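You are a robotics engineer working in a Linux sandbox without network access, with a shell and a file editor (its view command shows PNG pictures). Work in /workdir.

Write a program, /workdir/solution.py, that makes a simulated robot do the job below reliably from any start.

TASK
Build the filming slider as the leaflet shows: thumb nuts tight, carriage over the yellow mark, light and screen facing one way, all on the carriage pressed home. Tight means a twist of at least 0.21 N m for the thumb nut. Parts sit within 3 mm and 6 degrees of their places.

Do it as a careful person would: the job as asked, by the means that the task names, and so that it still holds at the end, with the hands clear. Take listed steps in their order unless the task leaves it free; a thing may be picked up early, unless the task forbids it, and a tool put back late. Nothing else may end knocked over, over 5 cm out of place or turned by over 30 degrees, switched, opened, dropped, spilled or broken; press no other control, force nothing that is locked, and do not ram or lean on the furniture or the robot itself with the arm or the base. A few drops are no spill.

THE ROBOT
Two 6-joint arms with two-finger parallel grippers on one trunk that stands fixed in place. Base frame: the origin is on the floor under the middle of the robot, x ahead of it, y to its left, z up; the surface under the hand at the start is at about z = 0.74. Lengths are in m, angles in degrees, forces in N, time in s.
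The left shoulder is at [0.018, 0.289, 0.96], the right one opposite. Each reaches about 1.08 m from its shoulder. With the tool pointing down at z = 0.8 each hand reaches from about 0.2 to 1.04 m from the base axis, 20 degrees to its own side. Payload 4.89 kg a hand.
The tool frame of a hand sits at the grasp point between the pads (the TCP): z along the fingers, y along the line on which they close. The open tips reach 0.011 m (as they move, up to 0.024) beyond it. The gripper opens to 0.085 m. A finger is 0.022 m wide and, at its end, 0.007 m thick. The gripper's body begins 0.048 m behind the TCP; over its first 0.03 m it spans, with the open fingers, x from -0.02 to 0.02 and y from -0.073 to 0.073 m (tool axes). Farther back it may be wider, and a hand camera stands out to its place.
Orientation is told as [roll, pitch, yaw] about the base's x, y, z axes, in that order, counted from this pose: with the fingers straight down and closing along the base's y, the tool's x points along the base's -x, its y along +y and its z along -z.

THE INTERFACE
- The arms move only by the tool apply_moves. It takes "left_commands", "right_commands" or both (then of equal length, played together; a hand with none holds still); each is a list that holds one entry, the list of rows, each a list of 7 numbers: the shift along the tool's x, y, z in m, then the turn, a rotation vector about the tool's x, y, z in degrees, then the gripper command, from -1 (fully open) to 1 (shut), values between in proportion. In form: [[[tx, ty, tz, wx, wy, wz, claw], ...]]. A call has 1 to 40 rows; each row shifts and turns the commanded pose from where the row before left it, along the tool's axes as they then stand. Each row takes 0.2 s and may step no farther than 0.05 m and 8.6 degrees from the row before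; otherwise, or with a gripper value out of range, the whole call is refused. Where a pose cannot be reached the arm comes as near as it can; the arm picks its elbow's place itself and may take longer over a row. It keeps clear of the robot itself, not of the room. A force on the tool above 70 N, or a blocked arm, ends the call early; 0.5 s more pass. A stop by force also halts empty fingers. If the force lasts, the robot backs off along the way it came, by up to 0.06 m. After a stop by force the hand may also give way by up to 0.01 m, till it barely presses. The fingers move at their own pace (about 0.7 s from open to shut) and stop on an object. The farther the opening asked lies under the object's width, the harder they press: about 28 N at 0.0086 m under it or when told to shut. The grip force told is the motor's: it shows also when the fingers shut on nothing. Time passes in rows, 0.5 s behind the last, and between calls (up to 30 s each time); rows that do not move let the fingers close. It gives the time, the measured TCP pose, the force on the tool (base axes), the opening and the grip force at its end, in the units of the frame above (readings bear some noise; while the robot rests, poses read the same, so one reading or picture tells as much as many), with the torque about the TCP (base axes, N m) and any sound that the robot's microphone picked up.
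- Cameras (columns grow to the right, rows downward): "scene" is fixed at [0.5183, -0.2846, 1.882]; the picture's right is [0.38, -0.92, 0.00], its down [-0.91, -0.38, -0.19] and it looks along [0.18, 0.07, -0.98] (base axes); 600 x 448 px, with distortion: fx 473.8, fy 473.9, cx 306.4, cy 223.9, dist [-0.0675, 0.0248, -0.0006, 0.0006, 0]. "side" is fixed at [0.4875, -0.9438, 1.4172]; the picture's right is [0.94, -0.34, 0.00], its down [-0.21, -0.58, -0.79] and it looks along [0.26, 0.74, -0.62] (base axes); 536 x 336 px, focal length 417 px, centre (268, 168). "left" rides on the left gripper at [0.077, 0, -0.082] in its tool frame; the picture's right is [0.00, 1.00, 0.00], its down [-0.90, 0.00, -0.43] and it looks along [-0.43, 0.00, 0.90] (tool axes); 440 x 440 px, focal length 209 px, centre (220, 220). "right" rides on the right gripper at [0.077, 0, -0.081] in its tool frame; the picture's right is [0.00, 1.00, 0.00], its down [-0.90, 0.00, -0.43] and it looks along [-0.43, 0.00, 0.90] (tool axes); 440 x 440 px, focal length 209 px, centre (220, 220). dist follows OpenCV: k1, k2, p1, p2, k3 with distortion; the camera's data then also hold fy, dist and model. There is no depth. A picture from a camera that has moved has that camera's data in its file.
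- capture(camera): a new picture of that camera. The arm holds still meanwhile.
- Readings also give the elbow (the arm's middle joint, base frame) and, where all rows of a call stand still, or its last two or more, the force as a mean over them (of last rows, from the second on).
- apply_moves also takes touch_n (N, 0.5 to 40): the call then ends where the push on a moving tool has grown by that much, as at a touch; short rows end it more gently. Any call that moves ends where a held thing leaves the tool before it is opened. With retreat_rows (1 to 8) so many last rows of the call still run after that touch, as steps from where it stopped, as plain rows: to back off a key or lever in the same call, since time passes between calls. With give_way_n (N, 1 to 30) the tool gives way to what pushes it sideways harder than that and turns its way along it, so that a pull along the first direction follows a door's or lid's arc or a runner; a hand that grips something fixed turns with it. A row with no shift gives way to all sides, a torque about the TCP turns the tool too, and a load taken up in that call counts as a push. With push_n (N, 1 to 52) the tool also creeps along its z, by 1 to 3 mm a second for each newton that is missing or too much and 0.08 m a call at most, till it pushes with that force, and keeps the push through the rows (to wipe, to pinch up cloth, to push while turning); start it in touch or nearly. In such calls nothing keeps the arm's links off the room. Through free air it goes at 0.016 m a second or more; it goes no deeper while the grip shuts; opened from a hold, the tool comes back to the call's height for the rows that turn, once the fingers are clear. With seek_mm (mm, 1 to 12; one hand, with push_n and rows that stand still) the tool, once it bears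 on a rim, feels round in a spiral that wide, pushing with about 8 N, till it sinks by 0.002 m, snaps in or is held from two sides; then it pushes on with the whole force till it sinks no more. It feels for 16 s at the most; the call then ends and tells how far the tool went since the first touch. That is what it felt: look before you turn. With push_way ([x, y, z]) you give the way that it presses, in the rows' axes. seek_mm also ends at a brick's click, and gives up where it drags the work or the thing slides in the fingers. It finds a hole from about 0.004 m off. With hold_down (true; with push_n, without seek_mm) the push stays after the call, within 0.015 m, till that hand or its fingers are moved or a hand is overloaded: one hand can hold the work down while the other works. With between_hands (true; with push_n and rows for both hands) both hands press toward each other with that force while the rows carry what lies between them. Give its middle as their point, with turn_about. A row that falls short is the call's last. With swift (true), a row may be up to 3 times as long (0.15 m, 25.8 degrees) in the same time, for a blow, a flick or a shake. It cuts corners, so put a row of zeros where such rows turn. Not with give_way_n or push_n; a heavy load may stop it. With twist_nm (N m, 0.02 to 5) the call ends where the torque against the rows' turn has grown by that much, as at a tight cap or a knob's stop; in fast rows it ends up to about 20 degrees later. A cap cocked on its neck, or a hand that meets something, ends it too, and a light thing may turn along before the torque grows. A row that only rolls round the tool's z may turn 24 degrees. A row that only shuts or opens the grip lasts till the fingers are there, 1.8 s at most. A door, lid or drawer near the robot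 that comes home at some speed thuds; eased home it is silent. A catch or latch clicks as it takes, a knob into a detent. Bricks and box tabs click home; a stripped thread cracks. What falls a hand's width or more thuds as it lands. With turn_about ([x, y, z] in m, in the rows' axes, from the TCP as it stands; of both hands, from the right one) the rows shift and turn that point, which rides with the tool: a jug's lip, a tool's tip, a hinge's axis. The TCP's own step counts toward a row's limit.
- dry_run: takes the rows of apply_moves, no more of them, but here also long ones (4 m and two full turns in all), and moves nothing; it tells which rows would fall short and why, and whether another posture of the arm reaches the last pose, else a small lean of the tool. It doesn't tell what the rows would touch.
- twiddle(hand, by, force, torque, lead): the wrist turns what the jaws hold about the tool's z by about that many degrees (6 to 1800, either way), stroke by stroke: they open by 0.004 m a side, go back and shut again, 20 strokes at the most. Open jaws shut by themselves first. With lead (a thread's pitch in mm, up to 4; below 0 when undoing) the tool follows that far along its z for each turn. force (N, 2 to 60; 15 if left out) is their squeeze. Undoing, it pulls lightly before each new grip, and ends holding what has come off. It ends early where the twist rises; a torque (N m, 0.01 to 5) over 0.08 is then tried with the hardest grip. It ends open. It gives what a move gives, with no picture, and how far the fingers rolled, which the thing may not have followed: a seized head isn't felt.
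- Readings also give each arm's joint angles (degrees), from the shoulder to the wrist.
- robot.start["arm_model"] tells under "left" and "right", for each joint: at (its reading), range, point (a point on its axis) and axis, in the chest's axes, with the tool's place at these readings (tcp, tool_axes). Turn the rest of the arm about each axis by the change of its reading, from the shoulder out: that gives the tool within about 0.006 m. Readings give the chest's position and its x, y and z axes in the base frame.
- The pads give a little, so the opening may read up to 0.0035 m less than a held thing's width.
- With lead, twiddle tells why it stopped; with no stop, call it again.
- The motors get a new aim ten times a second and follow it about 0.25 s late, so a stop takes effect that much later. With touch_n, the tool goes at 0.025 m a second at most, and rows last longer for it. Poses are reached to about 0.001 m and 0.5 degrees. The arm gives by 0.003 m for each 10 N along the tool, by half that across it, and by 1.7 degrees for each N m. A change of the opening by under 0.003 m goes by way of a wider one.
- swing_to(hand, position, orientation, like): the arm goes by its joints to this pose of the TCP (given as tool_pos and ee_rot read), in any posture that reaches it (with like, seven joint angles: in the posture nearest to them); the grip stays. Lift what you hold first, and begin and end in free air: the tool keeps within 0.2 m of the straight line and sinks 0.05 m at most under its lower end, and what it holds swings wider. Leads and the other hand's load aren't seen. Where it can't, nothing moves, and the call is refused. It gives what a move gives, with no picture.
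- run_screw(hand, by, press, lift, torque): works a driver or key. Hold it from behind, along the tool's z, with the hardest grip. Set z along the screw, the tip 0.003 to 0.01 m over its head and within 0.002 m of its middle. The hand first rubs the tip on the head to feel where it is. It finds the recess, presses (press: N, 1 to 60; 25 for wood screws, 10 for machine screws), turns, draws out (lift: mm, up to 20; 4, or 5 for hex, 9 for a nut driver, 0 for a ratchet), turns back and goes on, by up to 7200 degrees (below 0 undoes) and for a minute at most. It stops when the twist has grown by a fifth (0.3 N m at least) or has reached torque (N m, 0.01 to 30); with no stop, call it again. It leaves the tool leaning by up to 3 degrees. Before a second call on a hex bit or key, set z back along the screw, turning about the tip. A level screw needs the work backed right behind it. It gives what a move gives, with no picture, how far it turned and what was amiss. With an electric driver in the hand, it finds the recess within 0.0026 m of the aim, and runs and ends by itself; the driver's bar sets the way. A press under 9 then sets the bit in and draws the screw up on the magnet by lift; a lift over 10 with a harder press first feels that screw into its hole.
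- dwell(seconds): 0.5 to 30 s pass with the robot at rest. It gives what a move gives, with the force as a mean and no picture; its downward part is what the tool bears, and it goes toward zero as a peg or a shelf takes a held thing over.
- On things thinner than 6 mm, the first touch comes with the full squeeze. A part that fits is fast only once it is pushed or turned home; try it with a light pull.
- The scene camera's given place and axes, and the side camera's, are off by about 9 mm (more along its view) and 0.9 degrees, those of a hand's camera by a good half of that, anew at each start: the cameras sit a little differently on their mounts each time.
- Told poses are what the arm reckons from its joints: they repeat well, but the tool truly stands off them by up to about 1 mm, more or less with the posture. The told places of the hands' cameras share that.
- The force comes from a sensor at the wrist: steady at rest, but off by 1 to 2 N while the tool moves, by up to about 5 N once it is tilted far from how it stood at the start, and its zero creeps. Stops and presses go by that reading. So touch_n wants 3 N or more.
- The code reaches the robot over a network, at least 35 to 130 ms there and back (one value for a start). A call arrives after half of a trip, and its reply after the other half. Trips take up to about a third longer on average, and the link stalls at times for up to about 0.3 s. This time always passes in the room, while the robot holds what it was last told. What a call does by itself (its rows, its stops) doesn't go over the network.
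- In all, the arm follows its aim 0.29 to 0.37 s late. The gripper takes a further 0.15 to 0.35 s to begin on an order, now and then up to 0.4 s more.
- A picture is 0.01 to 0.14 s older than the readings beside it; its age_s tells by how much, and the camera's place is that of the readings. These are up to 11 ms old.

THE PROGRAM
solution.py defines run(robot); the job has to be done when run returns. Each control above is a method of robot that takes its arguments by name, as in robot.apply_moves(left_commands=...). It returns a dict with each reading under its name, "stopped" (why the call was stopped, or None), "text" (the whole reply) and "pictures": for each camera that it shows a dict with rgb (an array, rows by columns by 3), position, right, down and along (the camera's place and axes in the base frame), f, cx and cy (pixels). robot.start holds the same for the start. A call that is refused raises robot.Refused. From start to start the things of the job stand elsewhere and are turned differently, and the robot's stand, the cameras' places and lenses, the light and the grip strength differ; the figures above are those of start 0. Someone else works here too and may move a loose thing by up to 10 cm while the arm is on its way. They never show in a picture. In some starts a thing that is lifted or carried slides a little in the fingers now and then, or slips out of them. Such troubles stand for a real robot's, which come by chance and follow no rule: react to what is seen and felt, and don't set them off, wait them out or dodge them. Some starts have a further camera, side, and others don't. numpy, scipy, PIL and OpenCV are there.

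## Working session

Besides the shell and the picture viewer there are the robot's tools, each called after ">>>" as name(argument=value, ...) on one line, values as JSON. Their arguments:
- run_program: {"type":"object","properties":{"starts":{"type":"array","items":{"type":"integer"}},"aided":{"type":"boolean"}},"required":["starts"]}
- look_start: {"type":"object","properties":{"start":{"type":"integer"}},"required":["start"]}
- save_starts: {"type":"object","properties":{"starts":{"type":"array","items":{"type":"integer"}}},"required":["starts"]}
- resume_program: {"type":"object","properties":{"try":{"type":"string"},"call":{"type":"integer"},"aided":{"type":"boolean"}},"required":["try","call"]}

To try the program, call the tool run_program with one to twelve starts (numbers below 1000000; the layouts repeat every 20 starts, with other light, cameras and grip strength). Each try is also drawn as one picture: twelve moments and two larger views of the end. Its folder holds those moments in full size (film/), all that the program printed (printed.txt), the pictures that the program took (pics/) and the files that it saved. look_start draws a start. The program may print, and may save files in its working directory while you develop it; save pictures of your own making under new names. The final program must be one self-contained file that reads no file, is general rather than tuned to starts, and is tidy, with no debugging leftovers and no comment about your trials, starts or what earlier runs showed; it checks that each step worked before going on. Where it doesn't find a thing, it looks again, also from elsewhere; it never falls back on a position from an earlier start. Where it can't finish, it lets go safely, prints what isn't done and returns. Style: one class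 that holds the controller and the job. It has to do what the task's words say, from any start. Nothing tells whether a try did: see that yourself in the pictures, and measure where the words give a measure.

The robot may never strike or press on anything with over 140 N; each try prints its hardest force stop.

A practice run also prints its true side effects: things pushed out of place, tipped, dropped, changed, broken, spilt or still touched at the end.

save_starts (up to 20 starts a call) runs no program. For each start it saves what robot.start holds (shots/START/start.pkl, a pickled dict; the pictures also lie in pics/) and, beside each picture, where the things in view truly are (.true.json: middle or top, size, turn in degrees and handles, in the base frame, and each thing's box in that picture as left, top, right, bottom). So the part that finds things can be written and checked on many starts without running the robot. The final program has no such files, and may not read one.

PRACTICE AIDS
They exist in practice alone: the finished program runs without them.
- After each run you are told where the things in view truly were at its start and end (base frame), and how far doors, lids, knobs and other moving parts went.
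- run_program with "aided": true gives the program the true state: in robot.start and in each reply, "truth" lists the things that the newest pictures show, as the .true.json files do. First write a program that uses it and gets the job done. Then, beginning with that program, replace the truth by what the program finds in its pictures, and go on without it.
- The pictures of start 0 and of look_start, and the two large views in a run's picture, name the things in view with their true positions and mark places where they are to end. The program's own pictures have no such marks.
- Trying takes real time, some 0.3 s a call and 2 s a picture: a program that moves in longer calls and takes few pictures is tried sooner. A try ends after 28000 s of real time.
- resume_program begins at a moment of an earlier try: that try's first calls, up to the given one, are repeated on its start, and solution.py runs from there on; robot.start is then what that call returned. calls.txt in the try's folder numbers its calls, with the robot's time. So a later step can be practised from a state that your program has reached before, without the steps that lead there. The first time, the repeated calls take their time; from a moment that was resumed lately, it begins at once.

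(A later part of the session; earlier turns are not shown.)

>>> run_program(starts=[0,2,3,11,16,18])

```text
start 0: the program ran to its end; ended at 63 s after 30 calls; force stops 0; side effects: none; picture: runs/006_start0/film.png
truly, at the start (base frame, m): slider bed middle [0.796, -0.123, 0.77], turned -95.0 degrees; rail saddle middle [0.949, 0.248, 0.75], turned 88.0 degrees; carbon rail middle [0.62, -0.104, 0.751], turned -95.0 degrees; rail clamp middle [0.648, -0.318, 0.746], turned 86.0 degrees; rail saddle middle [0.836, 0.281, 0.75], turned 8.0 degrees; carbon rail middle [0.659, -0.107, 0.751], turned -95.0 degrees; rail clamp middle [0.732, -0.401, 0.746], turned -22.0 degrees; slider carriage middle [0.78, 0.137, 0.755], turned 91.0 degrees; phone middle [0.87, -0.414, 0.779], turned -108.0 degrees; thumb nut middle [0.676, 0.143, 0.748], turned 92.0 degrees; thumb nut middle [0.629, -0.412, 0.748], turned 180.0 degrees; riser block middle [0.718, 0.232, 0.758], turned 63.0 degrees; phone cradle middle [0.835, -0.578, 0.791], turned 11.0 degrees; top bar middle [0.898, -0.139, 0.751], turned -88.0 degrees; mini light panel middle [0.927, 0.075, 0.766], turned 105.0 degrees; microphone middle [0.924, 0.372, 0.768], turned -68.0 degrees
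truly, at the end (base frame, m): slider bed middle [0.796, -0.123, 0.77], turned -95.0 degrees; rail saddle middle [0.949, 0.248, 0.75], turned 88.0 degrees; carbon rail middle [0.62, -0.104, 0.751], turned -95.0 degrees; rail clamp middle [0.648, -0.318, 0.746], turned 86.0 degrees; rail saddle middle [0.836, 0.281, 0.75], turned 8.0 degrees; carbon rail middle [0.659, -0.107, 0.751], turned -95.0 degrees; rail clamp middle [0.732, -0.401, 0.746], turned -22.0 degrees; slider carriage middle [0.78, 0.137, 0.755], turned 91.0 degrees; phone middle [0.87, -0.414, 0.779], turned -108.0 degrees; thumb nut middle [0.676, 0.143, 0.748], turned 92.0 degrees; thumb nut middle [0.629, -0.412, 0.748], turned 180.0 degrees; riser block middle [0.718, 0.232, 0.758], turned 63.0 degrees; phone cradle middle [0.835, -0.578, 0.791], turned 11.0 degrees; top bar middle [0.898, -0.139, 0.751], turned -88.0 degrees; mini light panel middle [0.927, 0.075, 0.766], turned 105.0 degrees; microphone middle [0.924, 0.372, 0.768], turned -68.0 degrees
bed [0.5547905365785821, 0.5770418942706818] [ 0.8033251  -0.11916705  0.74      ] 85.14143280100527

start 2: the program ran to its end; ended at 59 s after 30 calls; force stops 0; side effects: none; picture: runs/006_start2/film.png
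truly, at the start (base frame, m): slider bed middle [0.586, -0.146, 0.77], turned -89.0 degrees; rail saddle middle [0.5, 0.282, 0.75], turned 161.0 degrees; carbon rail middle [0.409, -0.206, 0.751], turned -82.0 degrees; rail clamp middle [0.558, -0.436, 0.746], turned 169.0 degrees; rail saddle middle [0.523, 0.149, 0.75], turned -69.0 degrees; carbon rail middle [0.449, -0.201, 0.751], turned -82.0 degrees; rail clamp middle [0.457, -0.477, 0.746], turned 72.0 degrees; slider carriage middle [0.879, 0.083, 0.755], turned -86.0 degrees; phone middle [0.701, -0.481, 0.779], turned -72.0 degrees; thumb nut middle [0.742, 0.18, 0.748], turned 11.0 degrees; thumb nut middle [0.606, -0.524, 0.748], turned 108.0 degrees; riser block middle [0.468, 0.035, 0.758], turned 61.0 degrees; phone cradle middle [0.533, -0.631, 0.791], turned -166.0 degrees; top bar middle [0.722, -0.187, 0.751], turned 92.0 degrees; mini light panel middle [0.722, -0.017, 0.766], turned 3.0 degrees; microphone middle [0.712, 0.088, 0.768], turned 129.0 degrees
truly, at the end (base frame, m): slider bed middle [0.586, -0.146, 0.77], turned -89.0 degrees; rail saddle middle [0.5, 0.282, 0.75], turned 161.0 degrees; carbon rail middle [0.409, -0.206, 0.751], turned -82.0 degrees; rail clamp middle [0.558, -0.436, 0.746], turned 169.0 degrees; rail saddle middle [0.523, 0.149, 0.75], turned -69.0 degrees; carbon rail middle [0.449, -0.201, 0.751], turned -82.0 degrees; rail clamp middle [0.457, -0.477, 0.746], turned 72.0 degrees; slider carriage middle [0.879, 0.083, 0.755], turned -86.0 degrees; phone middle [0.701, -0.481, 0.779], turned -72.0 degrees; thumb nut middle [0.742, 0.18, 0.748], turned 11.0 degrees; thumb nut middle [0.606, -0.524, 0.748], turned 108.0 degrees; riser block middle [0.468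, 0.035, 0.758], turned 61.0 degrees; phone cradle middle [0.533, -0.631, 0.791], turned -166.0 degrees; top bar middle [0.722, -0.187, 0.751], turned 92.0 degrees; mini light panel middle [0.722, -0.017, 0.766], turned 3.0 degrees; microphone middle [0.712, 0.088, 0.768], turned 129.0 degrees
bed [0.1735427073821362, 0.6732991404863153] [ 0.58746253 -0.14896505  0.74      ] 90.5712739074186

start 3: the program ran to its end; ended at 59 s after 30 calls; force stops 0; side effects: none; picture: runs/006_start3/film.png
truly, at the start (base frame, m): slider bed middle [0.595, -0.016, 0.77], turned 85.0 degrees; rail saddle middle [0.809, 0.17, 0.75], turned 46.0 degrees; carbon rail middle [0.436, -0.064, 0.751], turned -90.0 degrees; rail clamp middle [0.38, -0.139, 0.746], turned -178.0 degrees; rail saddle middle [0.778, 0.287, 0.75], turned 149.0 degrees; carbon rail middle [0.476, -0.064, 0.751], turned -90.0 degrees; rail clamp middle [0.489, -0.341, 0.746], turned -78.0 degrees; slider carriage middle [0.493, 0.322, 0.755], turned 131.0 degrees; phone middle [0.698, -0.398, 0.779], turned -99.0 degrees; thumb nut middle [0.418, 0.166, 0.748], turned -54.0 degrees; thumb nut middle [0.477, -0.462, 0.748], turned -111.0 degrees; riser block middle [0.697, 0.225, 0.758], turned 171.0 degrees; phone cradle middle [0.589, -0.368, 0.791], turned -86.0 degrees; top bar middle [0.719, -0.01, 0.751], turned 100.0 degrees; mini light panel middle [0.49, 0.2, 0.766], turned -177.0 degrees; microphone middle [0.392, 0.285, 0.768], turned -109.0 degrees
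truly, at the end (base frame, m): slider bed middle [0.595, -0.016, 0.77], turned 85.0 degrees; rail saddle middle [0.809, 0.17, 0.75], turned 46.0 degrees; carbon rail middle [0.436, -0.064, 0.751], turned -90.0 degrees; rail clamp middle [0.38, -0.139, 0.746], turned -178.0 degrees; rail saddle middle [0.778, 0.287, 0.75], turned 149.0 degrees; carbon rail middle [0.476, -0.064, 0.751], turned -90.0 degrees; rail clamp middle [0.489, -0.341, 0.746], turned -78.0 degrees; slider carriage middle [0.493, 0.322, 0.755], turned 131.0 degrees; phone middle [0.698, -0.398, 0.779], turned -99.0 degrees; thumb nut middle [0.418, 0.166, 0.748], turned -54.0 degrees; thumb nut middle [0.477, -0.462, 0.748], turned -111.0 degrees; riser block middle [0.697, 0.225, 0.758], turned 171.0 degrees; phone cradle middle [0.589, -0.368, 0.791], turned -86.0 degrees; top bar middle [0.719, -0.01, 0.751], turned 100.0 degrees; mini light panel middle [0.49, 0.2, 0.766], turned -177.0 degrees; microphone middle [0.392, 0.285, 0.768], turned -109.0 degrees
bed [0.45288963235489477, 0.42867483851370686] [ 0.5969492 -0.0148038  0.74     ] 84.8211147255707

start 11: the program ran to its end; ended at 60 s after 30 calls; force stops 0; side effects: none; picture: runs/006_start11/film.png
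truly, at the start (base frame, m): slider bed middle [0.813, -0.039, 0.77], turned -91.0 degrees; rail saddle middle [0.624, 0.133, 0.75], turned -81.0 degrees; carbon rail middle [0.657, -0.091, 0.751], turned -81.0 degrees; rail clamp middle [0.689, -0.295, 0.746], turned -96.0 degrees; rail saddle middle [0.714, 0.175, 0.75], turned -173.0 degrees; carbon rail middle [0.697, -0.084, 0.751], turned -81.0 degrees; rail clamp middle [0.67, -0.357, 0.746], turned -94.0 degrees; slider carriage middle [0.734, 0.399, 0.755], turned -154.0 degrees; phone middle [0.818, -0.326, 0.779], turned -130.0 degrees; thumb nut middle [0.613, 0.289, 0.748], turned 100.0 degrees; thumb nut middle [0.609, -0.434, 0.748], turned -63.0 degrees; riser block middle [0.833, 0.205, 0.758], turned -160.0 degrees; phone cradle middle [0.909, -0.502, 0.791], turned -141.0 degrees; top bar middle [0.939, -0.018, 0.751], turned -82.0 degrees; mini light panel middle [1.009, 0.327, 0.766], turned 139.0 degrees; microphone middle [0.917, 0.29, 0.768], turned -99.0 degrees
truly, at the end (base frame, m): slider bed middle [0.813, -0.039, 0.77], turned -91.0 degrees; rail saddle middle [0.624, 0.133, 0.75], turned -81.0 degrees; carbon rail middle [0.657, -0.091, 0.751], turned -81.0 degrees; rail clamp middle [0.689, -0.295, 0.746], turned -96.0 degrees; rail saddle middle [0.714, 0.175, 0.75], turned -173.0 degrees; carbon rail middle [0.697, -0.084, 0.751], turned -81.0 degrees; rail clamp middle [0.67, -0.357, 0.746], turned -94.0 degrees; slider carriage middle [0.734, 0.399, 0.755], turned -154.0 degrees; phone middle [0.818, -0.326, 0.779], turned -130.0 degrees; thumb nut middle [0.613, 0.289, 0.748], turned 100.0 degrees; thumb nut middle [0.609, -0.434, 0.748], turned -63.0 degrees; riser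 block middle [0.833, 0.205, 0.758], turned -160.0 degrees; phone cradle middle [0.909, -0.502, 0.791], turned -141.0 degrees; top bar middle [0.939, -0.018, 0.751], turned -82.0 degrees; mini light panel middle [1.009, 0.327, 0.766], turned 139.0 degrees; microphone middle [0.917, 0.29, 0.768], turned -99.0 degrees
bed [0.5884045836620023, 0.4340260798697101] [ 0.81699271 -0.03681726  0.74      ] 89.02105724781495

start 16: the program ran to its end; ended at 58 s after 30 calls; force stops 0; side effects: none; picture: runs/006_start16/film.png
truly, at the start (base frame, m): slider bed middle [0.585, -0.049, 0.77], turned -92.0 degrees; rail saddle middle [0.494, 0.217, 0.75], turned -85.0 degrees; carbon rail middle [0.443, -0.106, 0.751], turned -93.0 degrees; rail clamp middle [0.451, -0.372, 0.746], turned -131.0 degrees; rail saddle middle [0.47, 0.405, 0.75], turned 162.0 degrees; carbon rail middle [0.483, -0.109, 0.751], turned -93.0 degrees; rail clamp middle [0.432, -0.538, 0.746], turned 132.0 degrees; slider carriage middle [0.618, 0.216, 0.755], turned -107.0 degrees; phone middle [0.716, -0.352, 0.779], turned -76.0 degrees; thumb nut middle [0.396, 0.239, 0.748], turned -102.0 degrees; thumb nut middle [0.383, -0.243, 0.748], turned -149.0 degrees; riser block middle [0.712, 0.002, 0.758], turned 27.0 degrees; phone cradle middle [0.607, -0.428, 0.791], turned 96.0 degrees; top bar middle [0.698, -0.167, 0.751], turned 81.0 degrees; mini light panel middle [0.868, 0.187, 0.766], turned 136.0 degrees; microphone middle [0.61, 0.343, 0.768], turned -158.0 degrees
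truly, at the end (base frame, m): slider bed middle [0.585, -0.049, 0.77], turned -92.0 degrees; rail saddle middle [0.494, 0.217, 0.75], turned -85.0 degrees; carbon rail middle [0.443, -0.106, 0.751], turned -93.0 degrees; rail clamp middle [0.451, -0.372, 0.746], turned -131.0 degrees; rail saddle middle [0.47, 0.405, 0.75], turned 162.0 degrees; carbon rail middle [0.483, -0.109, 0.751], turned -93.0 degrees; rail clamp middle [0.432, -0.538, 0.746], turned 132.0 degrees; slider carriage middle [0.618, 0.216, 0.755], turned -107.0 degrees; phone middle [0.716, -0.352, 0.779], turned -76.0 degrees; thumb nut middle [0.396, 0.239, 0.748], turned -102.0 degrees; thumb nut middle [0.383, -0.243, 0.748], turned -149.0 degrees; riser block middle [0.712, 0.002, 0.758], turned 27.0 degrees; phone cradle middle [0.607, -0.428, 0.791], turned 96.0 degrees; top bar middle [0.698, -0.167, 0.751], turned 81.0 degrees; mini light panel middle [0.868, 0.187, 0.766], turned 136.0 degrees; microphone middle [0.61, 0.343, 0.768], turned -158.0 degrees
bed [0.3953910486253456, 0.6008426450060235] [ 0.57935855 -0.05521273  0.74      ] 88.20404107717945

start 18: the program ran to its end; ended at 60 s after 30 calls; force stops 0; side effects: none; picture: runs/006_start18/film.png
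truly, at the start (base frame, m): slider bed middle [0.708, -0.168, 0.77], turned -90.0 degrees; rail saddle middle [0.62, 0.282, 0.75], turned 143.0 degrees; carbon rail middle [0.524, -0.104, 0.751], turned -85.0 degrees; rail clamp middle [0.553, -0.365, 0.746], turned 94.0 degrees; rail saddle middle [0.539, 0.161, 0.75], turned -101.0 degrees; carbon rail middle [0.564, -0.1, 0.751], turned -85.0 degrees; rail clamp middle [0.621, -0.639, 0.746], turned 135.0 degrees; slider carriage middle [0.674, 0.126, 0.755], turned -90.0 degrees; phone middle [0.826, -0.485, 0.779], turned -66.0 degrees; thumb nut middle [0.503, 0.229, 0.748], turned -31.0 degrees; thumb nut middle [0.539, -0.479, 0.748], turned 93.0 degrees; riser block middle [0.928, 0.207, 0.758], turned -87.0 degrees; phone cradle middle [0.736, -0.482, 0.791], turned 95.0 degrees; top bar middle [0.796, -0.225, 0.751], turned -91.0 degrees; mini light panel middle [0.815, -0.06, 0.766], turned -7.0 degrees; microphone middle [0.851, -0.186, 0.768], turned -106.0 degrees
truly, at the end (base frame, m): slider bed middle [0.708, -0.168, 0.77], turned -90.0 degrees; rail saddle middle [0.62, 0.282, 0.75], turned 143.0 degrees; carbon rail middle [0.524, -0.104, 0.751], turned -85.0 degrees; rail clamp middle [0.553, -0.365, 0.746], turned 94.0 degrees; rail saddle middle [0.539, 0.161, 0.75], turned -101.0 degrees; carbon rail middle [0.564, -0.1, 0.751], turned -85.0 degrees; rail clamp middle [0.621, -0.639, 0.746], turned 135.0 degrees; slider carriage middle [0.674, 0.126, 0.755], turned -90.0 degrees; phone middle [0.826, -0.485, 0.779], turned -66.0 degrees; thumb nut middle [0.503, 0.229, 0.748], turned -31.0 degrees; thumb nut middle [0.539, -0.479, 0.748], turned 93.0 degrees; riser block middle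 [0.928, 0.207, 0.758], turned -87.0 degrees; phone cradle middle [0.736, -0.482, 0.791], turned 95.0 degrees; top bar middle [0.796, -0.225, 0.751], turned -91.0 degrees; mini light panel middle [0.815, -0.06, 0.766], turned -7.0 degrees; microphone middle [0.851, -0.186, 0.768], turned -106.0 degrees
bed [0.45436517761337825, 0.49276916010248384] [ 0.70536203 -0.16871648  0.74      ] 90.33519719533568
```

```bash
cd /workdir && ls && ls runs && wc src/* && cat src/a_geom.py src/b_kinds.py
```

```text
ba.py
base.py
col.py
dev.py
dev2.py
ex1.py
lay.py
meas.pkl
meas.py
mont.py
pics
runs
shots
solution.py
src
start0
t1.py
t2.py
v
002_start2
003_start2
004_start2
005_start2
006_start0
006_start11
006_start16
006_start18
006_start2
006_start3
  193  1139  8046 src/a_geom.py
   76   652  4540 src/b_kinds.py
  259  1667 13143 src/c_vision.py
  290  1678 14254 src/d_class.py
    8    13   247 src/z_dev1.py
  826  5149 40230 total
"""Builds the filming slider with two arms.

Every part is described by a few boxes and cylinders.  These shapes are fitted to the edges in the
hand cameras' pictures: to calibrate the cameras, to find the parts on the table, to see how a part
sits in the fingers and to see where it has to go.  Parts are set down by touch, pressed or screwed
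home, and looked at again before the next step.  Lengths are in metres unless a shape gives them in
millimetres; poses are 4 x 4 matrices in the base frame.
"""
from functools import lru_cache
from types import SimpleNamespace as Record

import cv2
import numpy as np
from numpy.linalg import inv, norm
from scipy.spatial.transform import Rotation

MM = 0.001
DEG = np.pi / 180
HANDS = ("left", "right")


# ------------------------------------------------------------------------------------ poses

def pose(x=0.0, y=0.0, z=0.0, yaw=0.0):
    """An upright pose, turned by yaw degrees about z."""
    return twist([x, y, z, 0, 0, yaw * DEG])


def twist(step):
    """The pose of a shift and a rotation vector."""
    T = np.eye(4)
    T[:3, :3] = cv2.Rodrigues(np.array(step[3:], float))[0]
    T[:3, 3] = step[:3]
    return T


def untwist(T):
    return np.r_[T[:3, 3], Rotation.from_matrix(T[:3, :3]).as_rotvec()]


def carry(T, points):
    return np.asarray(points) @ T[:3, :3].T + T[:3, 3]


def shifted(T, x=0.0, y=0.0, z=0.0):
    """T moved along the base axes."""
    T = T.copy()
    T[:3, 3] += (x, y, z)
    return T


def yaw_of(T):
    return np.arctan2(T[1, 0], T[0, 0]) / DEG


def tilt_of(T):
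    return np.arccos(np.clip(T[2, 2], -1, 1)) / DEG


def hand_pose(position, yaw=0.0, lean=0.0):
    """A tool pose with the fingers down, leaning by degrees away from the camera's side."""
    return pose(*position, yaw) @ twist([0, 0, 0, 0, (180 - lean) * DEG, 0])


def hand_angles(T):
    """The yaw and the lean of a tool pose."""
    return np.arctan2(-T[0, 1], T[1, 1]) / DEG, np.arctan2(-T[2, 0], -T[2, 2]) / DEG


def wrap(angle, period=360.0):
    return (angle + period / 2) % period - period / 2


# ----------------------------------------------------------------------------------- shapes

def box(length, width, low, high, x=0.0, y=0.0):
    """A box, given in millimetres, as its lowest and highest corner."""
    return MM * np.array([[x - length / 2, y - width / 2, low], [x + length / 2, y + width / 2, high]])


def rod(diameter, low, high, x=0.0, y=0.0, axis=2):
    """A cylinder along an axis, given in millimetres; x and y place it on the two following axes."""
    order = [(axis + 1) % 3, (axis + 2) % 3, axis]
    return Record(r=diameter * MM / 2, low=low * MM, high=high * MM, at=MM * np.array([x, y]), order=order)


def rim(cylinder, height, count):
    """Points round a cylinder and the tangents there."""
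    angle = (np.arange(count) + 0.5) * 2 * np.pi / count
    ring = np.c_[np.cos(angle), np.sin(angle)]
    points, tangents = np.zeros((2, count, 3))
    points[:, cylinder.order] = np.c_[cylinder.at + cylinder.r * ring, np.full(count, height)]
    tangents[:, cylinder.order[:2]] = np.c_[-ring[:, 1], ring[:, 0]]
    return points, tangents


def stroke(start, end):
    """Points along a straight edge and the tangents there."""
    length = norm(end - start)
    count = int(np.clip(length / 0.00153, 2, 12 + length / 0.0053))
    points = start + np.outer((np.arange(count) + 0.5) / count, end - start)
    return points, np.tile((end - start) / length, (count, 1))


def inside(shape, points, margin=0.0):
    """Which points lie in the shape, grown by the margin."""
    found = np.zeros(len(points), bool)
    for low, high in shape.boxes:
        found |= ((points > low - margin) & (points < high + margin)).all(1)
    for c in shape.rods:
        q = points[:, c.order]
        found |= ((norm(q[:, :2] - c.at, axis=1) < c.r + margin)
                  & (q[:, 2] > c.low - margin) & (q[:, 2] < c.high + margin))
    return found


def make_shape(boxes=(), rods=(), holes=(), lines=()):
    """A union of boxes and cylinders with its edges; holes and lines are drawn on its surface."""
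    shape = Record(boxes=list(boxes), rods=list(rods), hulls=[])
    edges = []
    probe = 0.00021
    for corners in boxes:
        shape.hulls.append(np.array([[x, y, z] for x in corners[:, 0] for y in corners[:, 1] for z in corners[:, 2]]))
        for axis in range(3):
            u, v = np.eye(3)[[(axis + 1) % 3, (axis + 2) % 3]]
            for i in (0, 1):
                for j in (0, 1):
                    start, end = (corners[i] * u + corners[j] * v + corners[k] * np.eye(3)[axis] for k in (0, 1))
                    points, tangents = stroke(start, end)
                    solid = sum(inside(shape, points + probe * (a * u + b * v)).astype(int)
                                for a in (-1, 1) for b in (-1, 1))
                    edges.append((points[solid % 2 == 1], tangents[solid % 2 == 1]))
    for c in rods:
        shape.hulls.append(np.vstack([rim(c, height, 16)[0] for height in (c.low, c.high)]))
        edges += [rim(c, height, int(12 + c.r / 0.00053)) for height in (c.low, c.high)]
    edges += [rim(c, c.high, 20) for c in holes]
    edges += [stroke(MM * np.array(start, float), MM * np.array(end, float)) for start, end in lines]
    shape.points, shape.tangents = (np.vstack(column) for column in zip(*edges))
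    corners = np.vstack(shape.hulls)
    shape.low, shape.high = corners.min(0), corners.max(0)
    shape.middle = (shape.low + shape.high) / 2
    shape.radius = norm(shape.high - shape.middle)
    flanks = [stroke(*ends)[0] for c in rods for ends in zip(rim(c, c.low, 8)[0], rim(c, c.high, 8)[0])]
    shape.probes = np.vstack([shape.points[::3], corners] + [points[::2] for points in flanks])
    return shape


def hides(shape, points, eye, margin=-0.00015):
    """Which points the shape, grown by the margin, hides from the eye."""
    ray = eye - points
    ray[np.abs(ray) < 1e-9] = 1e-9
    hidden = np.zeros(len(points), bool)
    for low, high in shape.boxes:
        a, b = (low - margin - points) / ray, (high + margin - points) / ray
        hidden |= np.maximum(np.minimum(a, b).max(1), 0) < np.minimum(np.maximum(a, b).min(1), 1)
    for c in shape.rods:
        q, d = points[:, c.order], ray[:, c.order]
        offset = q[:, :2] - c.at
        square = (d[:, :2] ** 2).sum(1)
        nearest = -(offset * d[:, :2]).sum(1) / square
        half = np.sqrt(np.maximum(nearest ** 2 - ((offset ** 2).sum(1) - (c.r + margin) ** 2) / square, 0))
        a, b = (c.low - margin - q[:, 2]) / d[:, 2], (c.high + margin - q[:, 2]) / d[:, 2]
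        enter = np.maximum(np.maximum(nearest - half, np.minimum(a, b)), 0)
        hidden |= enter < np.minimum(np.minimum(nearest + half, np.maximum(a, b)), 1)
    return hidden


def edges_from(shape, eye):
    """The shape's edges, with the flanks of its cylinders as the eye sees them."""
    edges = [(shape.points, shape.tangents)]
    for c in shape.rods:
        offset = eye[c.order[:2]] - c.at
        if norm(offset) > 1.2 * c.r:
            for side in (-1, 1):
                angle = np.arctan2(offset[1], offset[0]) + side * np.arccos(c.r / norm(offset))
                ends = np.zeros((2, 3))
                ends[:, c.order[:2]] = c.at + c.r * np.array([np.cos(angle), np.sin(angle)])
                ends[:, c.order[2]] = c.low, c.high
                edges.append(stroke(*ends))
    return (np.vstack(column) for column in zip(*edges))


def touching(shape, T, other, other_T, margin):
    """Whether two shapes come within the margin of each other."""
    for a, b, relative in ((shape, other, inv(other_T) @ T), (other, shape, inv(T) @ other_T)):
        middle = carry(relative, a.middle)
        if norm(middle - np.clip(middle, b.low, b.high)) > a.radius + 2 * margin:
            return False
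        points = carry(relative, a.probes)
        points = points[((points > b.low - margin) & (points < b.high + margin)).all(1)]
        if len(points) and inside(b, points, margin).any():
            return True
    return False


# ------------------------------------------------------------------------------------ the kit

def kind(colour, period, grips=(), **geometry):
    """A kind of thing.  Its origin is the middle of its underside and x runs along the slider.

    period is the turn after which it looks the same (0 if it is round).  A grip is the tool's yaw
    against the thing, the width there and the height of the fingertips, both in millimetres.
    """
    return Record(colour=colour, period=period, grips=grips, shape=make_shape(**geometry))


SIDES = (-1, 1)
KINDS = {
    "bed": kind("plain", 180,
                boxes=[box(356, 109.4, 3.5, 12.2)] + [box(2.6, 90, 12.2, 14.8, x=137.3 * s) for s in SIDES]
                + [box(6, 12, 12.2, 34, x=174.3 * s, y=28 * t) for s in SIDES for t in SIDES],
                rods=[rod(5.3, 12.2, 60.3, x=155 * s) for s in SIDES],
                lines=[((4 * s, -54, 12.3), (4 * s, 54, 12.3)) for s in SIDES]),
    "saddle": kind("blue", 180, [(90, 30, 6)],
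                   boxes=[box(30, 90.4, 0, 12), box(30, 40, 12, 19.8)]
                   + [box(30, 8.4, 12, 19.4, y=41 * s) for s in SIDES],
                   holes=[rod(7.4, 0, 19.8)]),
    "rail": kind("plain", 180, [(0, 15, 2.5)], rods=[rod(14.4, -169, 169, y=7.5, axis=0)]),
    "clamp": kind("red", 180, [(90, 30, 2.5)],
                  boxes=[box(30, 90, 4, 12.2), box(30, 39, 0, 4)] + [box(30, 8.2, 0, 4, y=40.9 * s) for s in SIDES],
                  holes=[rod(7.4, 0, 12.2)]),
    "nut": kind("plain", 0, [(0, 27.5, 5)], rods=[rod(27.5, 0, 16.6)], holes=[rod(6.3, 0, 16.6)]),
    "carriage": kind("plain", 180, [(0, 20, 19.5), (90, 32, 19.5)],
                     boxes=[box(95.4, 91.4, 8.6, 17.2), box(31.8, 20, 17.2, 28.5), box(95.4, 40, 0, 8.6)]
                     + [box(95.4, 9, 0, 8.6, y=41.2 * s) for s in SIDES]),
    "riser": kind("red", 180, [(0, 36, 6), (90, 50, 6)], boxes=[box(49.7, 36, 0, 23.5), box(31.8, 19.8, 23.5, 35)]),
    "cradle": kind("plain", 180, [(0, 36, 3)],
                   boxes=[box(49.6, 35.6, 0, 13), box(175.5, 23.6, 13, 19)]
                   + [box(13, 23.6, 19, 92, x=81.25 * s) for s in SIDES],
                   rods=[rod(7.6, 92, 101.5, x=81 * s) for s in SIDES]),
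    "phone": kind("plain", 360, [(0, 8, 48)], boxes=[box(146, 7.8, 0, 70.4)]),
    "bar": kind("blue", 360, [(0, 24, 2)],
                boxes=[box(179.8, 23.9, 0, 11), box(18, 10.3, 11, 22.2, x=-35)], rods=[rod(8.6, 11, 23, x=35)],
                holes=[rod(9, 0, 11, x=81 * s) for s in SIDES]),
    "light": kind("plain", 360, [(0, 22, 28), (90, 56, 28)], boxes=[box(31.5, 26, 0, 13), box(55.4, 21.4, 13, 52)]),
    "microphone": kind("plain", 0, [(0, 18, 31)], rods=[rod(27.8, 0, 25.2), rod(17.9, 25.2, 55)]),
    "windscreen": kind("orange", 0, [(0, 34, 14)], rods=[rod(33.8, 0, 39)]),
    "rack": kind(None, 180, boxes=[box(200, 16, 0, 4)] + [box(20, 78, 0, 12, x=105 * s) for s in SIDES]),
    "stand": kind(None, 180, boxes=[box(85, 21, 0, 19.2, y=14.6 * s) for s in SIDES]),
    "leaflet": kind("paper", 360, boxes=[box(420, 297, -4, 0, y=148.5)]),
    "prop": kind(None, 360, boxes=[box(420, 170 - 25 * k, 0, 43 * k, y=85 + 12.5 * k) for k in range(1, 7)]),
}
LEAFLET_SLOPE = twist([0, 0, 0, 60 * DEG, 0, 0])
HOLDER_HEIGHT = {"rail": 0.004, "phone": 0.004}


def fingertip(opening):
    """How far the fingertips reach beyond the TCP at an opening."""
    return 0.024 - 0.06 + np.sqrt(0.06 ** 2 - (opening / 2 - 0.005) ** 2)


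@lru_cache(maxsize=None)
def gripper_shape(opening_mm):
    """The fingers and the palm in the tool's frame."""
    half, tip = opening_mm / 2, fingertip(opening_mm * MM) / MM
    boxes = [box(44, 76, -92, -64), box(36, 40, -64, -51)]
    for near, far, width, low, high in ((half, half + 7.5, 22, tip - 38, tip),
                                        (half + 7.5, half + 14, 15, tip - 38, tip - 6),
                                        (half, half + 18, 28, tip - 50, tip - 36),
                                        (half + 18, half + 30, 28, tip - 56, tip - 41),
                                        (0.7 * half + 2, 0.65 * half + 46, 39, -60, tip - 50),
                                        (0.3 * half + 4, 0.27 * half + 62, 39, -92, -60)):
        boxes += [box(width, far - near, low, high, y=s * (near + far) / 2) for s in SIDES]
    return make_shape(boxes)


HAND_BODY = make_shape([box(32, 26, -113, -81, x=82), box(26, 32, -118, -81, x=-41), box(36, 12, -122, -102, x=50)],
                       [rod(76, -200, -92)])
SIGHT = np.array([-0.37, 0, 0.93])
```

```bash
cd /workdir && cat src/c_vision.py
```

```text
# ----------------------------------------------------------------------------------- pictures

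def ramp(value, zero, one):
    return np.clip((value - zero) / (one - zero), 0, 1)


def project(view, points):
    """Pixels and depths of points in the base frame."""
    q = carry(inv(view.camera), points)
    depth = np.maximum(q[..., 2:], 0.005)
    return view.centre + view.f * q[..., :2] / depth, q[..., 2]


def on_plane(view, pixels, height):
    """Where the rays through pixels meet a level plane."""
    pixels = np.asarray(pixels, float)
    ray = np.concatenate([(pixels - view.centre) / view.f, np.ones_like(pixels[..., :1])], -1) @ view.camera[:3, :3].T
    return view.camera[:3, 3] + ray * (height - view.camera[2, 3]) / np.minimum(ray[..., 2:], -1e-3)


def silhouette(view, shape, T, size=None, origin=(0, 0)):
    """The mask of a shape in a view, or in a window of it."""
    mask = np.zeros(view.rgb.shape[:2] if size is None else size, np.uint8)
    for hull in shape.hulls:
        pixels, depth = project(view, carry(T, hull))
        if depth.min() > 0.005:
            corners = cv2.convexHull(np.round((pixels - origin) * 8).astype(np.int32))
            cv2.fillConvexPoly(mask, corners, 255, cv2.LINE_8, 3)
    return mask > 0


def grow(mask, pixels):
    return cv2.dilate(mask.astype(np.uint8), cv2.getStructuringElement(cv2.MORPH_ELLIPSE, (2 * pixels + 1,) * 2)) > 0


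def edge_channels(rgb):
    """Brightness and two colour differences, in which edges are sought."""
    level = 60 * (rgb.astype(np.float32) / 90) ** 1.5
    red, green, blue = cv2.split(level)
    return cv2.merge([(red + green + blue) / 3, 0.7 * (red - blue), 0.7 * (green - (red + blue) / 2)])


def tints(rgb):
    """Red against green, green against blue and the brightness, all as logarithms."""
    red, green, blue = cv2.split(np.log(cv2.GaussianBlur(rgb.astype(np.float32), (0, 0), 0.6) + 8))
    return np.dstack([red - green, green - blue, green])


def table_tint(tint, mask):
    """The tint of the table: the commonest warm colour among the masked pixels."""
    pixels = tint[mask][::3]
    warm = pixels[(pixels[:, 1] > 0.12) & (pixels[:, 1] < 0.55) & (np.abs(pixels[:, 0] - 0.15) < 0.3)]
    if len(warm) < 300:
        return None
    middle = np.median(warm, 0)
    for spread in (0.08, 0.05, 0.03):
        near = warm[norm((warm - middle) * (1, 1, 0.15), axis=1) < spread]
        middle = near.mean(0) if len(near) else middle
    return middle


def colour_maps(tint):
    """How surely each pixel has each colour, from its tint against the table's."""
    red, yellow, bright = np.moveaxis(tint, 2, 0)
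    blue = ramp(red, -0.25, -0.5) * ramp(yellow, -0.2, -0.4)
    grey = ramp(red + yellow, -0.08, -0.26)
    dark = ramp(bright, -0.5, -0.9) * ramp(red, 0.12, 0.04)
    return {"blue": blue,
            "red": ramp(red, 0.25, 0.65) * ramp(yellow, 0.45, 0.25),
            "orange": ramp(red, 0.12, 0.28) * ramp(yellow, 0.25, 0.5),
            "yellow": ramp(red, 0.25, 0.15) * ramp(yellow, 0.15, 0.4),
            "plain": np.maximum(grey, dark) * (1 - blue),
            "paper": ramp(red + yellow, -0.1, -0.22) * ramp(bright, 0.0, 0.2) * (1 - blue)}


def visible_edges(view, thing, things):
    """The thing's edge points that the view shows: in the base frame, as pixels, and their normals."""
    eye = view.camera[:3, 3]
    local_eye = carry(inv(thing.pose), eye)
    points, tangents = edges_from(thing.shape, local_eye)
    seen = ~hides(thing.shape, points, local_eye)
    points, tangents = carry(thing.pose, points[seen]), tangents[seen] @ thing.pose[:3, :3].T
    pixels, depth = project(view, points)
    along = project(view, points + 1e-4 * tangents)[0] - pixels
    length = norm(along, axis=1)
    seen = ((depth > 0.02) & (pixels > 4).all(1) & (pixels < np.array(view.rgb.shape[1::-1]) - 5).all(1)
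            & (length * depth > 0.25e-4 * view.f))
    blockers = [(view.gripper, view.tool, 0.0008)]
    blockers += [(other.shape, other.pose, -0.0002) for other in things if other is not thing]
    for shape, T, margin in blockers:
        ray, middle = points[seen] - eye, carry(T, shape.middle) - eye
        if (norm(np.cross(ray, middle), axis=1) < shape.radius * norm(ray, axis=1)).any():
            seen[seen] = ~hides(shape, carry(inv(T), points[seen]), carry(inv(T), eye), margin)
    along = along[seen] / length[seen, None]
    return points[seen], pixels[seen], np.c_[-along[:, 1], along[:, 0]]


def nearest_edges(view, pixels, normals, reach):
    """How far along each normal the picture has an edge, and how surely."""
    steps = np.arange(-reach - 1, reach + 1.01, 0.5)
    profile = 0
    for aside in (-1, 0, 1):
        at = (pixels + aside * normals[:, ::-1] * (-1, 1))[:, None] + steps[:, None] * normals[:, None]
        profile = profile + cv2.remap(view.channels, at.astype(np.float32), None, cv2.INTER_CUBIC,
                                      borderMode=cv2.BORDER_REPLICATE) / 3
    slope, steps = norm(profile[:, 2:] - profile[:, :-2], axis=2), steps[1:-1]
    peak = (slope[:, 1:-1] >= slope[:, 2:]) & (slope[:, 1:-1] > slope[:, :-2])
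    merit = peak * np.minimum(slope[:, 1:-1], 25) * np.exp(-0.5 * (steps[1:-1] / (0.6 * reach)) ** 2)
    best, rows = merit.argmax(1) + 1, np.arange(len(pixels))
    before, top, after = slope[rows, best - 1], slope[rows, best], slope[rows, best + 1]
    offset = steps[best] + 0.5 * np.clip(0.5 * (before - after) / np.minimum(before - 2 * top + after, -1e-6), -1, 1)
    return offset, ramp(top, 2, 12) * (merit.max(1) > 0)


def body(things, shift, turn, frame=None):
    """Things that move as one in a fit, with the expected error (mm, degrees) along a frame's axes."""
    sigma = np.r_[np.broadcast_to(shift, 3) * MM, np.broadcast_to(turn, 3) * DEG]
    return Record(things=list(things), sigma=np.maximum(sigma, 1e-7), frame=things[0].pose if frame is None else frame)


def fit(views, bodies, things, reaches=(5, 4, 3, 2, 2), mounts=None):
    """Moves the bodies till their edges lie on those of the views; things may hide them.

    With mounts, the cameras' places on the hands and the table's height are fitted too.
    """
    count = 6 * len(bodies)
    sigma = np.concatenate([b.sigma for b in bodies])
    if mounts is not None:
        sigma = np.r_[sigma, np.tile([0.005] * 3 + [0.7 * DEG] * 3, len(HANDS)), 0.003]
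    total = np.zeros(len(sigma))
    for reach in reaches:
        normal, right = np.diag(1 / sigma ** 2), -total / sigma ** 2
        for view in views:
            rotation = view.camera[:3, :3]
            for k, b in enumerate(bodies):
                for thing in b.things:
                    points, pixels, normals = visible_edges(view, thing, things)
                    if len(points) < 4:
                        continue
                    offset, sure = nearest_edges(view, pixels, normals, reach)
                    weight = sure / (1 + (offset / (0.3 * reach)) ** 2) ** 2 / 1.2 ** 2
                    q = carry(inv(view.camera), points)
                    pull = view.f / q[:, 2:] * np.c_[normals, -(normals * q[:, :2]).sum(1) / q[:, 2]]
                    local = pull @ rotation.T @ b.frame[:3, :3]
                    jacobian = np.c_[local, np.cross(carry(inv(b.frame), points), local)]
                    index = np.arange(6 * k, 6 * k + 6)
                    if mounts is not None:
                        jacobian = np.c_[jacobian, -pull, -np.cross(q, pull), pull @ rotation[2]]
                        index = np.r_[index, count + 6 * HANDS.index(view.hand) + np.arange(6), len(sigma) - 1]
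                    normal[np.ix_(index, index)] += jacobian.T @ (jacobian * weight[:, None])
                    right[index] += jacobian.T @ (weight * offset)
        step = sigma * np.linalg.solve(normal * np.outer(sigma, sigma), right * sigma)
        total += step
        for k, b in enumerate(bodies):
            motion = b.frame @ twist(step[6 * k:6 * k + 6]) @ inv(b.frame)
            if mounts is not None:
                motion = shifted(motion, z=step[-1])
            b.frame = motion @ b.frame
            for thing in b.things:
                thing.pose = motion @ thing.pose
        if mounts is not None:
            for k, hand in enumerate(HANDS):
                mounts[hand] = mounts[hand] @ twist(step[count + 6 * k:count + 6 * k + 6])
            for view in views:
                view.camera = view.told @ mounts[view.hand]


def edge_match(view, thing, things):
    """The share of the thing's visible edge points that lie on an edge of the picture, and their count."""
    points, pixels, normals = visible_edges(view, thing, things)
    if len(points) < 4:
        return 0.0, len(points)
    offset, sure = nearest_edges(view, pixels, normals, 2)
    return float(np.mean(ramp(sure, 0, 0.5) * ramp(np.abs(offset), 1.3, 0.6))), len(points)


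def colour_of(view, thing):
    if thing.name == "bed":
        return np.maximum(view.colours["plain"], view.colours["yellow"])
    return view.colours[thing.colour]


def colour_match(view, thing, things=()):
    """How well the thing's colour fills its silhouette and ends there, and the share of it in view."""
    mask = silhouette(view, thing.shape, thing.pose)
    pixels = project(view, carry(thing.pose, np.vstack(thing.shape.hulls)))[0]
    if mask.sum() < 20:
        return 0.0, 0.0
    usable = view.open.copy()
    for other in things:
        if other is not thing and norm(other.pose[:3, 3] - thing.pose[:3, 3]) < 0.4:
            usable &= ~grow(silhouette(view, other.shape, other.pose), 1)
    framed = np.prod(np.ptp(np.clip(pixels, 0, mask.shape[::-1]), axis=0) / np.ptp(pixels, axis=0))
    inner, outer = mask & usable, grow(mask, 2 + int(0.1 * mask.sum() ** 0.5)) & ~mask & usable
    if inner.sum() < 20 or outer.sum() < 10:
        return 0.0, 0.0
    colour = colour_of(view, thing)
    return float(colour[inner].mean() - colour[outer].mean()), float(framed * inner.sum() / mask.sum())


def best_match(view, thing, colour, seed, yaws, slack, rest):
    """The best pose near a seed point among some yaws, found by sliding the silhouette over a colour map."""
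    best = (-1.0, None)
    for yaw in yaws:
        T = pose(yaw=yaw) @ rest
        T = shifted(T, *(seed[:2] - carry(T, thing.shape.middle)[:2]))
        pixels, depth = project(view, carry(T, np.vstack(thing.shape.hulls)))
        if depth.min() < 0.02 or np.ptp(pixels, axis=0).max() > 900:
            continue
        origin = np.floor(pixels.min(0)).astype(int) - 8
        size = np.ceil(pixels.max(0)).astype(int) + 8 - origin
        mask = silhouette(view, thing.shape, T, tuple(size[::-1]), origin)
        ring = grow(mask, min(2 + int(0.1 * mask.sum() ** 0.5), 7)) & ~mask
        template = (mask / mask.sum() - ring / ring.sum()).astype(np.float32)
        window = cv2.warpAffine(colour, np.float32([[1, 0, slack - origin[0]], [0, 1, slack - origin[1]]]),
                                tuple(int(n) for n in size + 2 * slack), flags=cv2.INTER_NEAREST)
        _, score, _, at = cv2.minMaxLoc(cv2.matchTemplate(window, template, cv2.TM_CCORR))
        if score > best[0]:
            middle = carry(T, thing.shape.middle)
            moved = on_plane(view, project(view, middle)[0] + at - slack, middle[2])
            best = (score, shifted(T, *(moved - middle)))
    return best


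def candidates(view, thing, rest, ignore=()):
    """Poses at which the view may show the thing, lying as rest tells; ignore lists known things."""
    usable = view.open.copy()
    for other in ignore:
        usable &= ~grow(silhouette(view, other.shape, other.pose), 2)
    colour = colour_of(view, thing)
    signed = ((colour - 0.5) * usable).astype(np.float32)
    height = carry(rest, thing.shape.middle)[2]
    extent = np.sort(thing.shape.high - thing.shape.low)
    blobs = cv2.morphologyEx(((colour > 0.5) & usable).astype(np.uint8), cv2.MORPH_CLOSE, np.ones((3, 3), np.uint8))
    _, _, stats, centres = cv2.connectedComponentsWithStats(blobs)
    period = thing.period if tilt_of(rest) < 1 else 360
    turn = np.clip(0.3 / thing.shape.radius, 3, 15)
    found = []
    for (_, _, width, tall, area), centre in zip(stats[1:], centres[1:]):
        seed = on_plane(view, centre, height)
        scale = view.f / max(project(view, seed)[1], 0.01)
        if scale < 250 or not 0.2 * extent[2] * extent[0] < area / scale ** 2 < 3 * extent[2] * extent[1] + 0.04:
            continue
        slack = int(max(6, (max(width, tall) - 0.6 * extent[2] * scale) / 2))
        score, T = best_match(view, thing, signed, seed, np.arange(0, period or 1, 2 * turn), slack, rest)
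        if score > 0.25:
            first = yaw_of(T @ inv(rest))
            yaws = first + turn * np.array([-1, -0.5, 0, 0.5, 1]) if period else [0]
            score, T = best_match(view, thing, signed, carry(T, thing.shape.middle), yaws, 6, rest)
            if score > 0.4:
                found.append((score, T))
    return sorted(found, key=lambda pair: -pair[0])


def new_thing(name, T=None):
    k = KINDS[name]
    return Record(name=name, shape=k.shape, colour=k.colour, period=k.period, pose=T, mounted=False)
```

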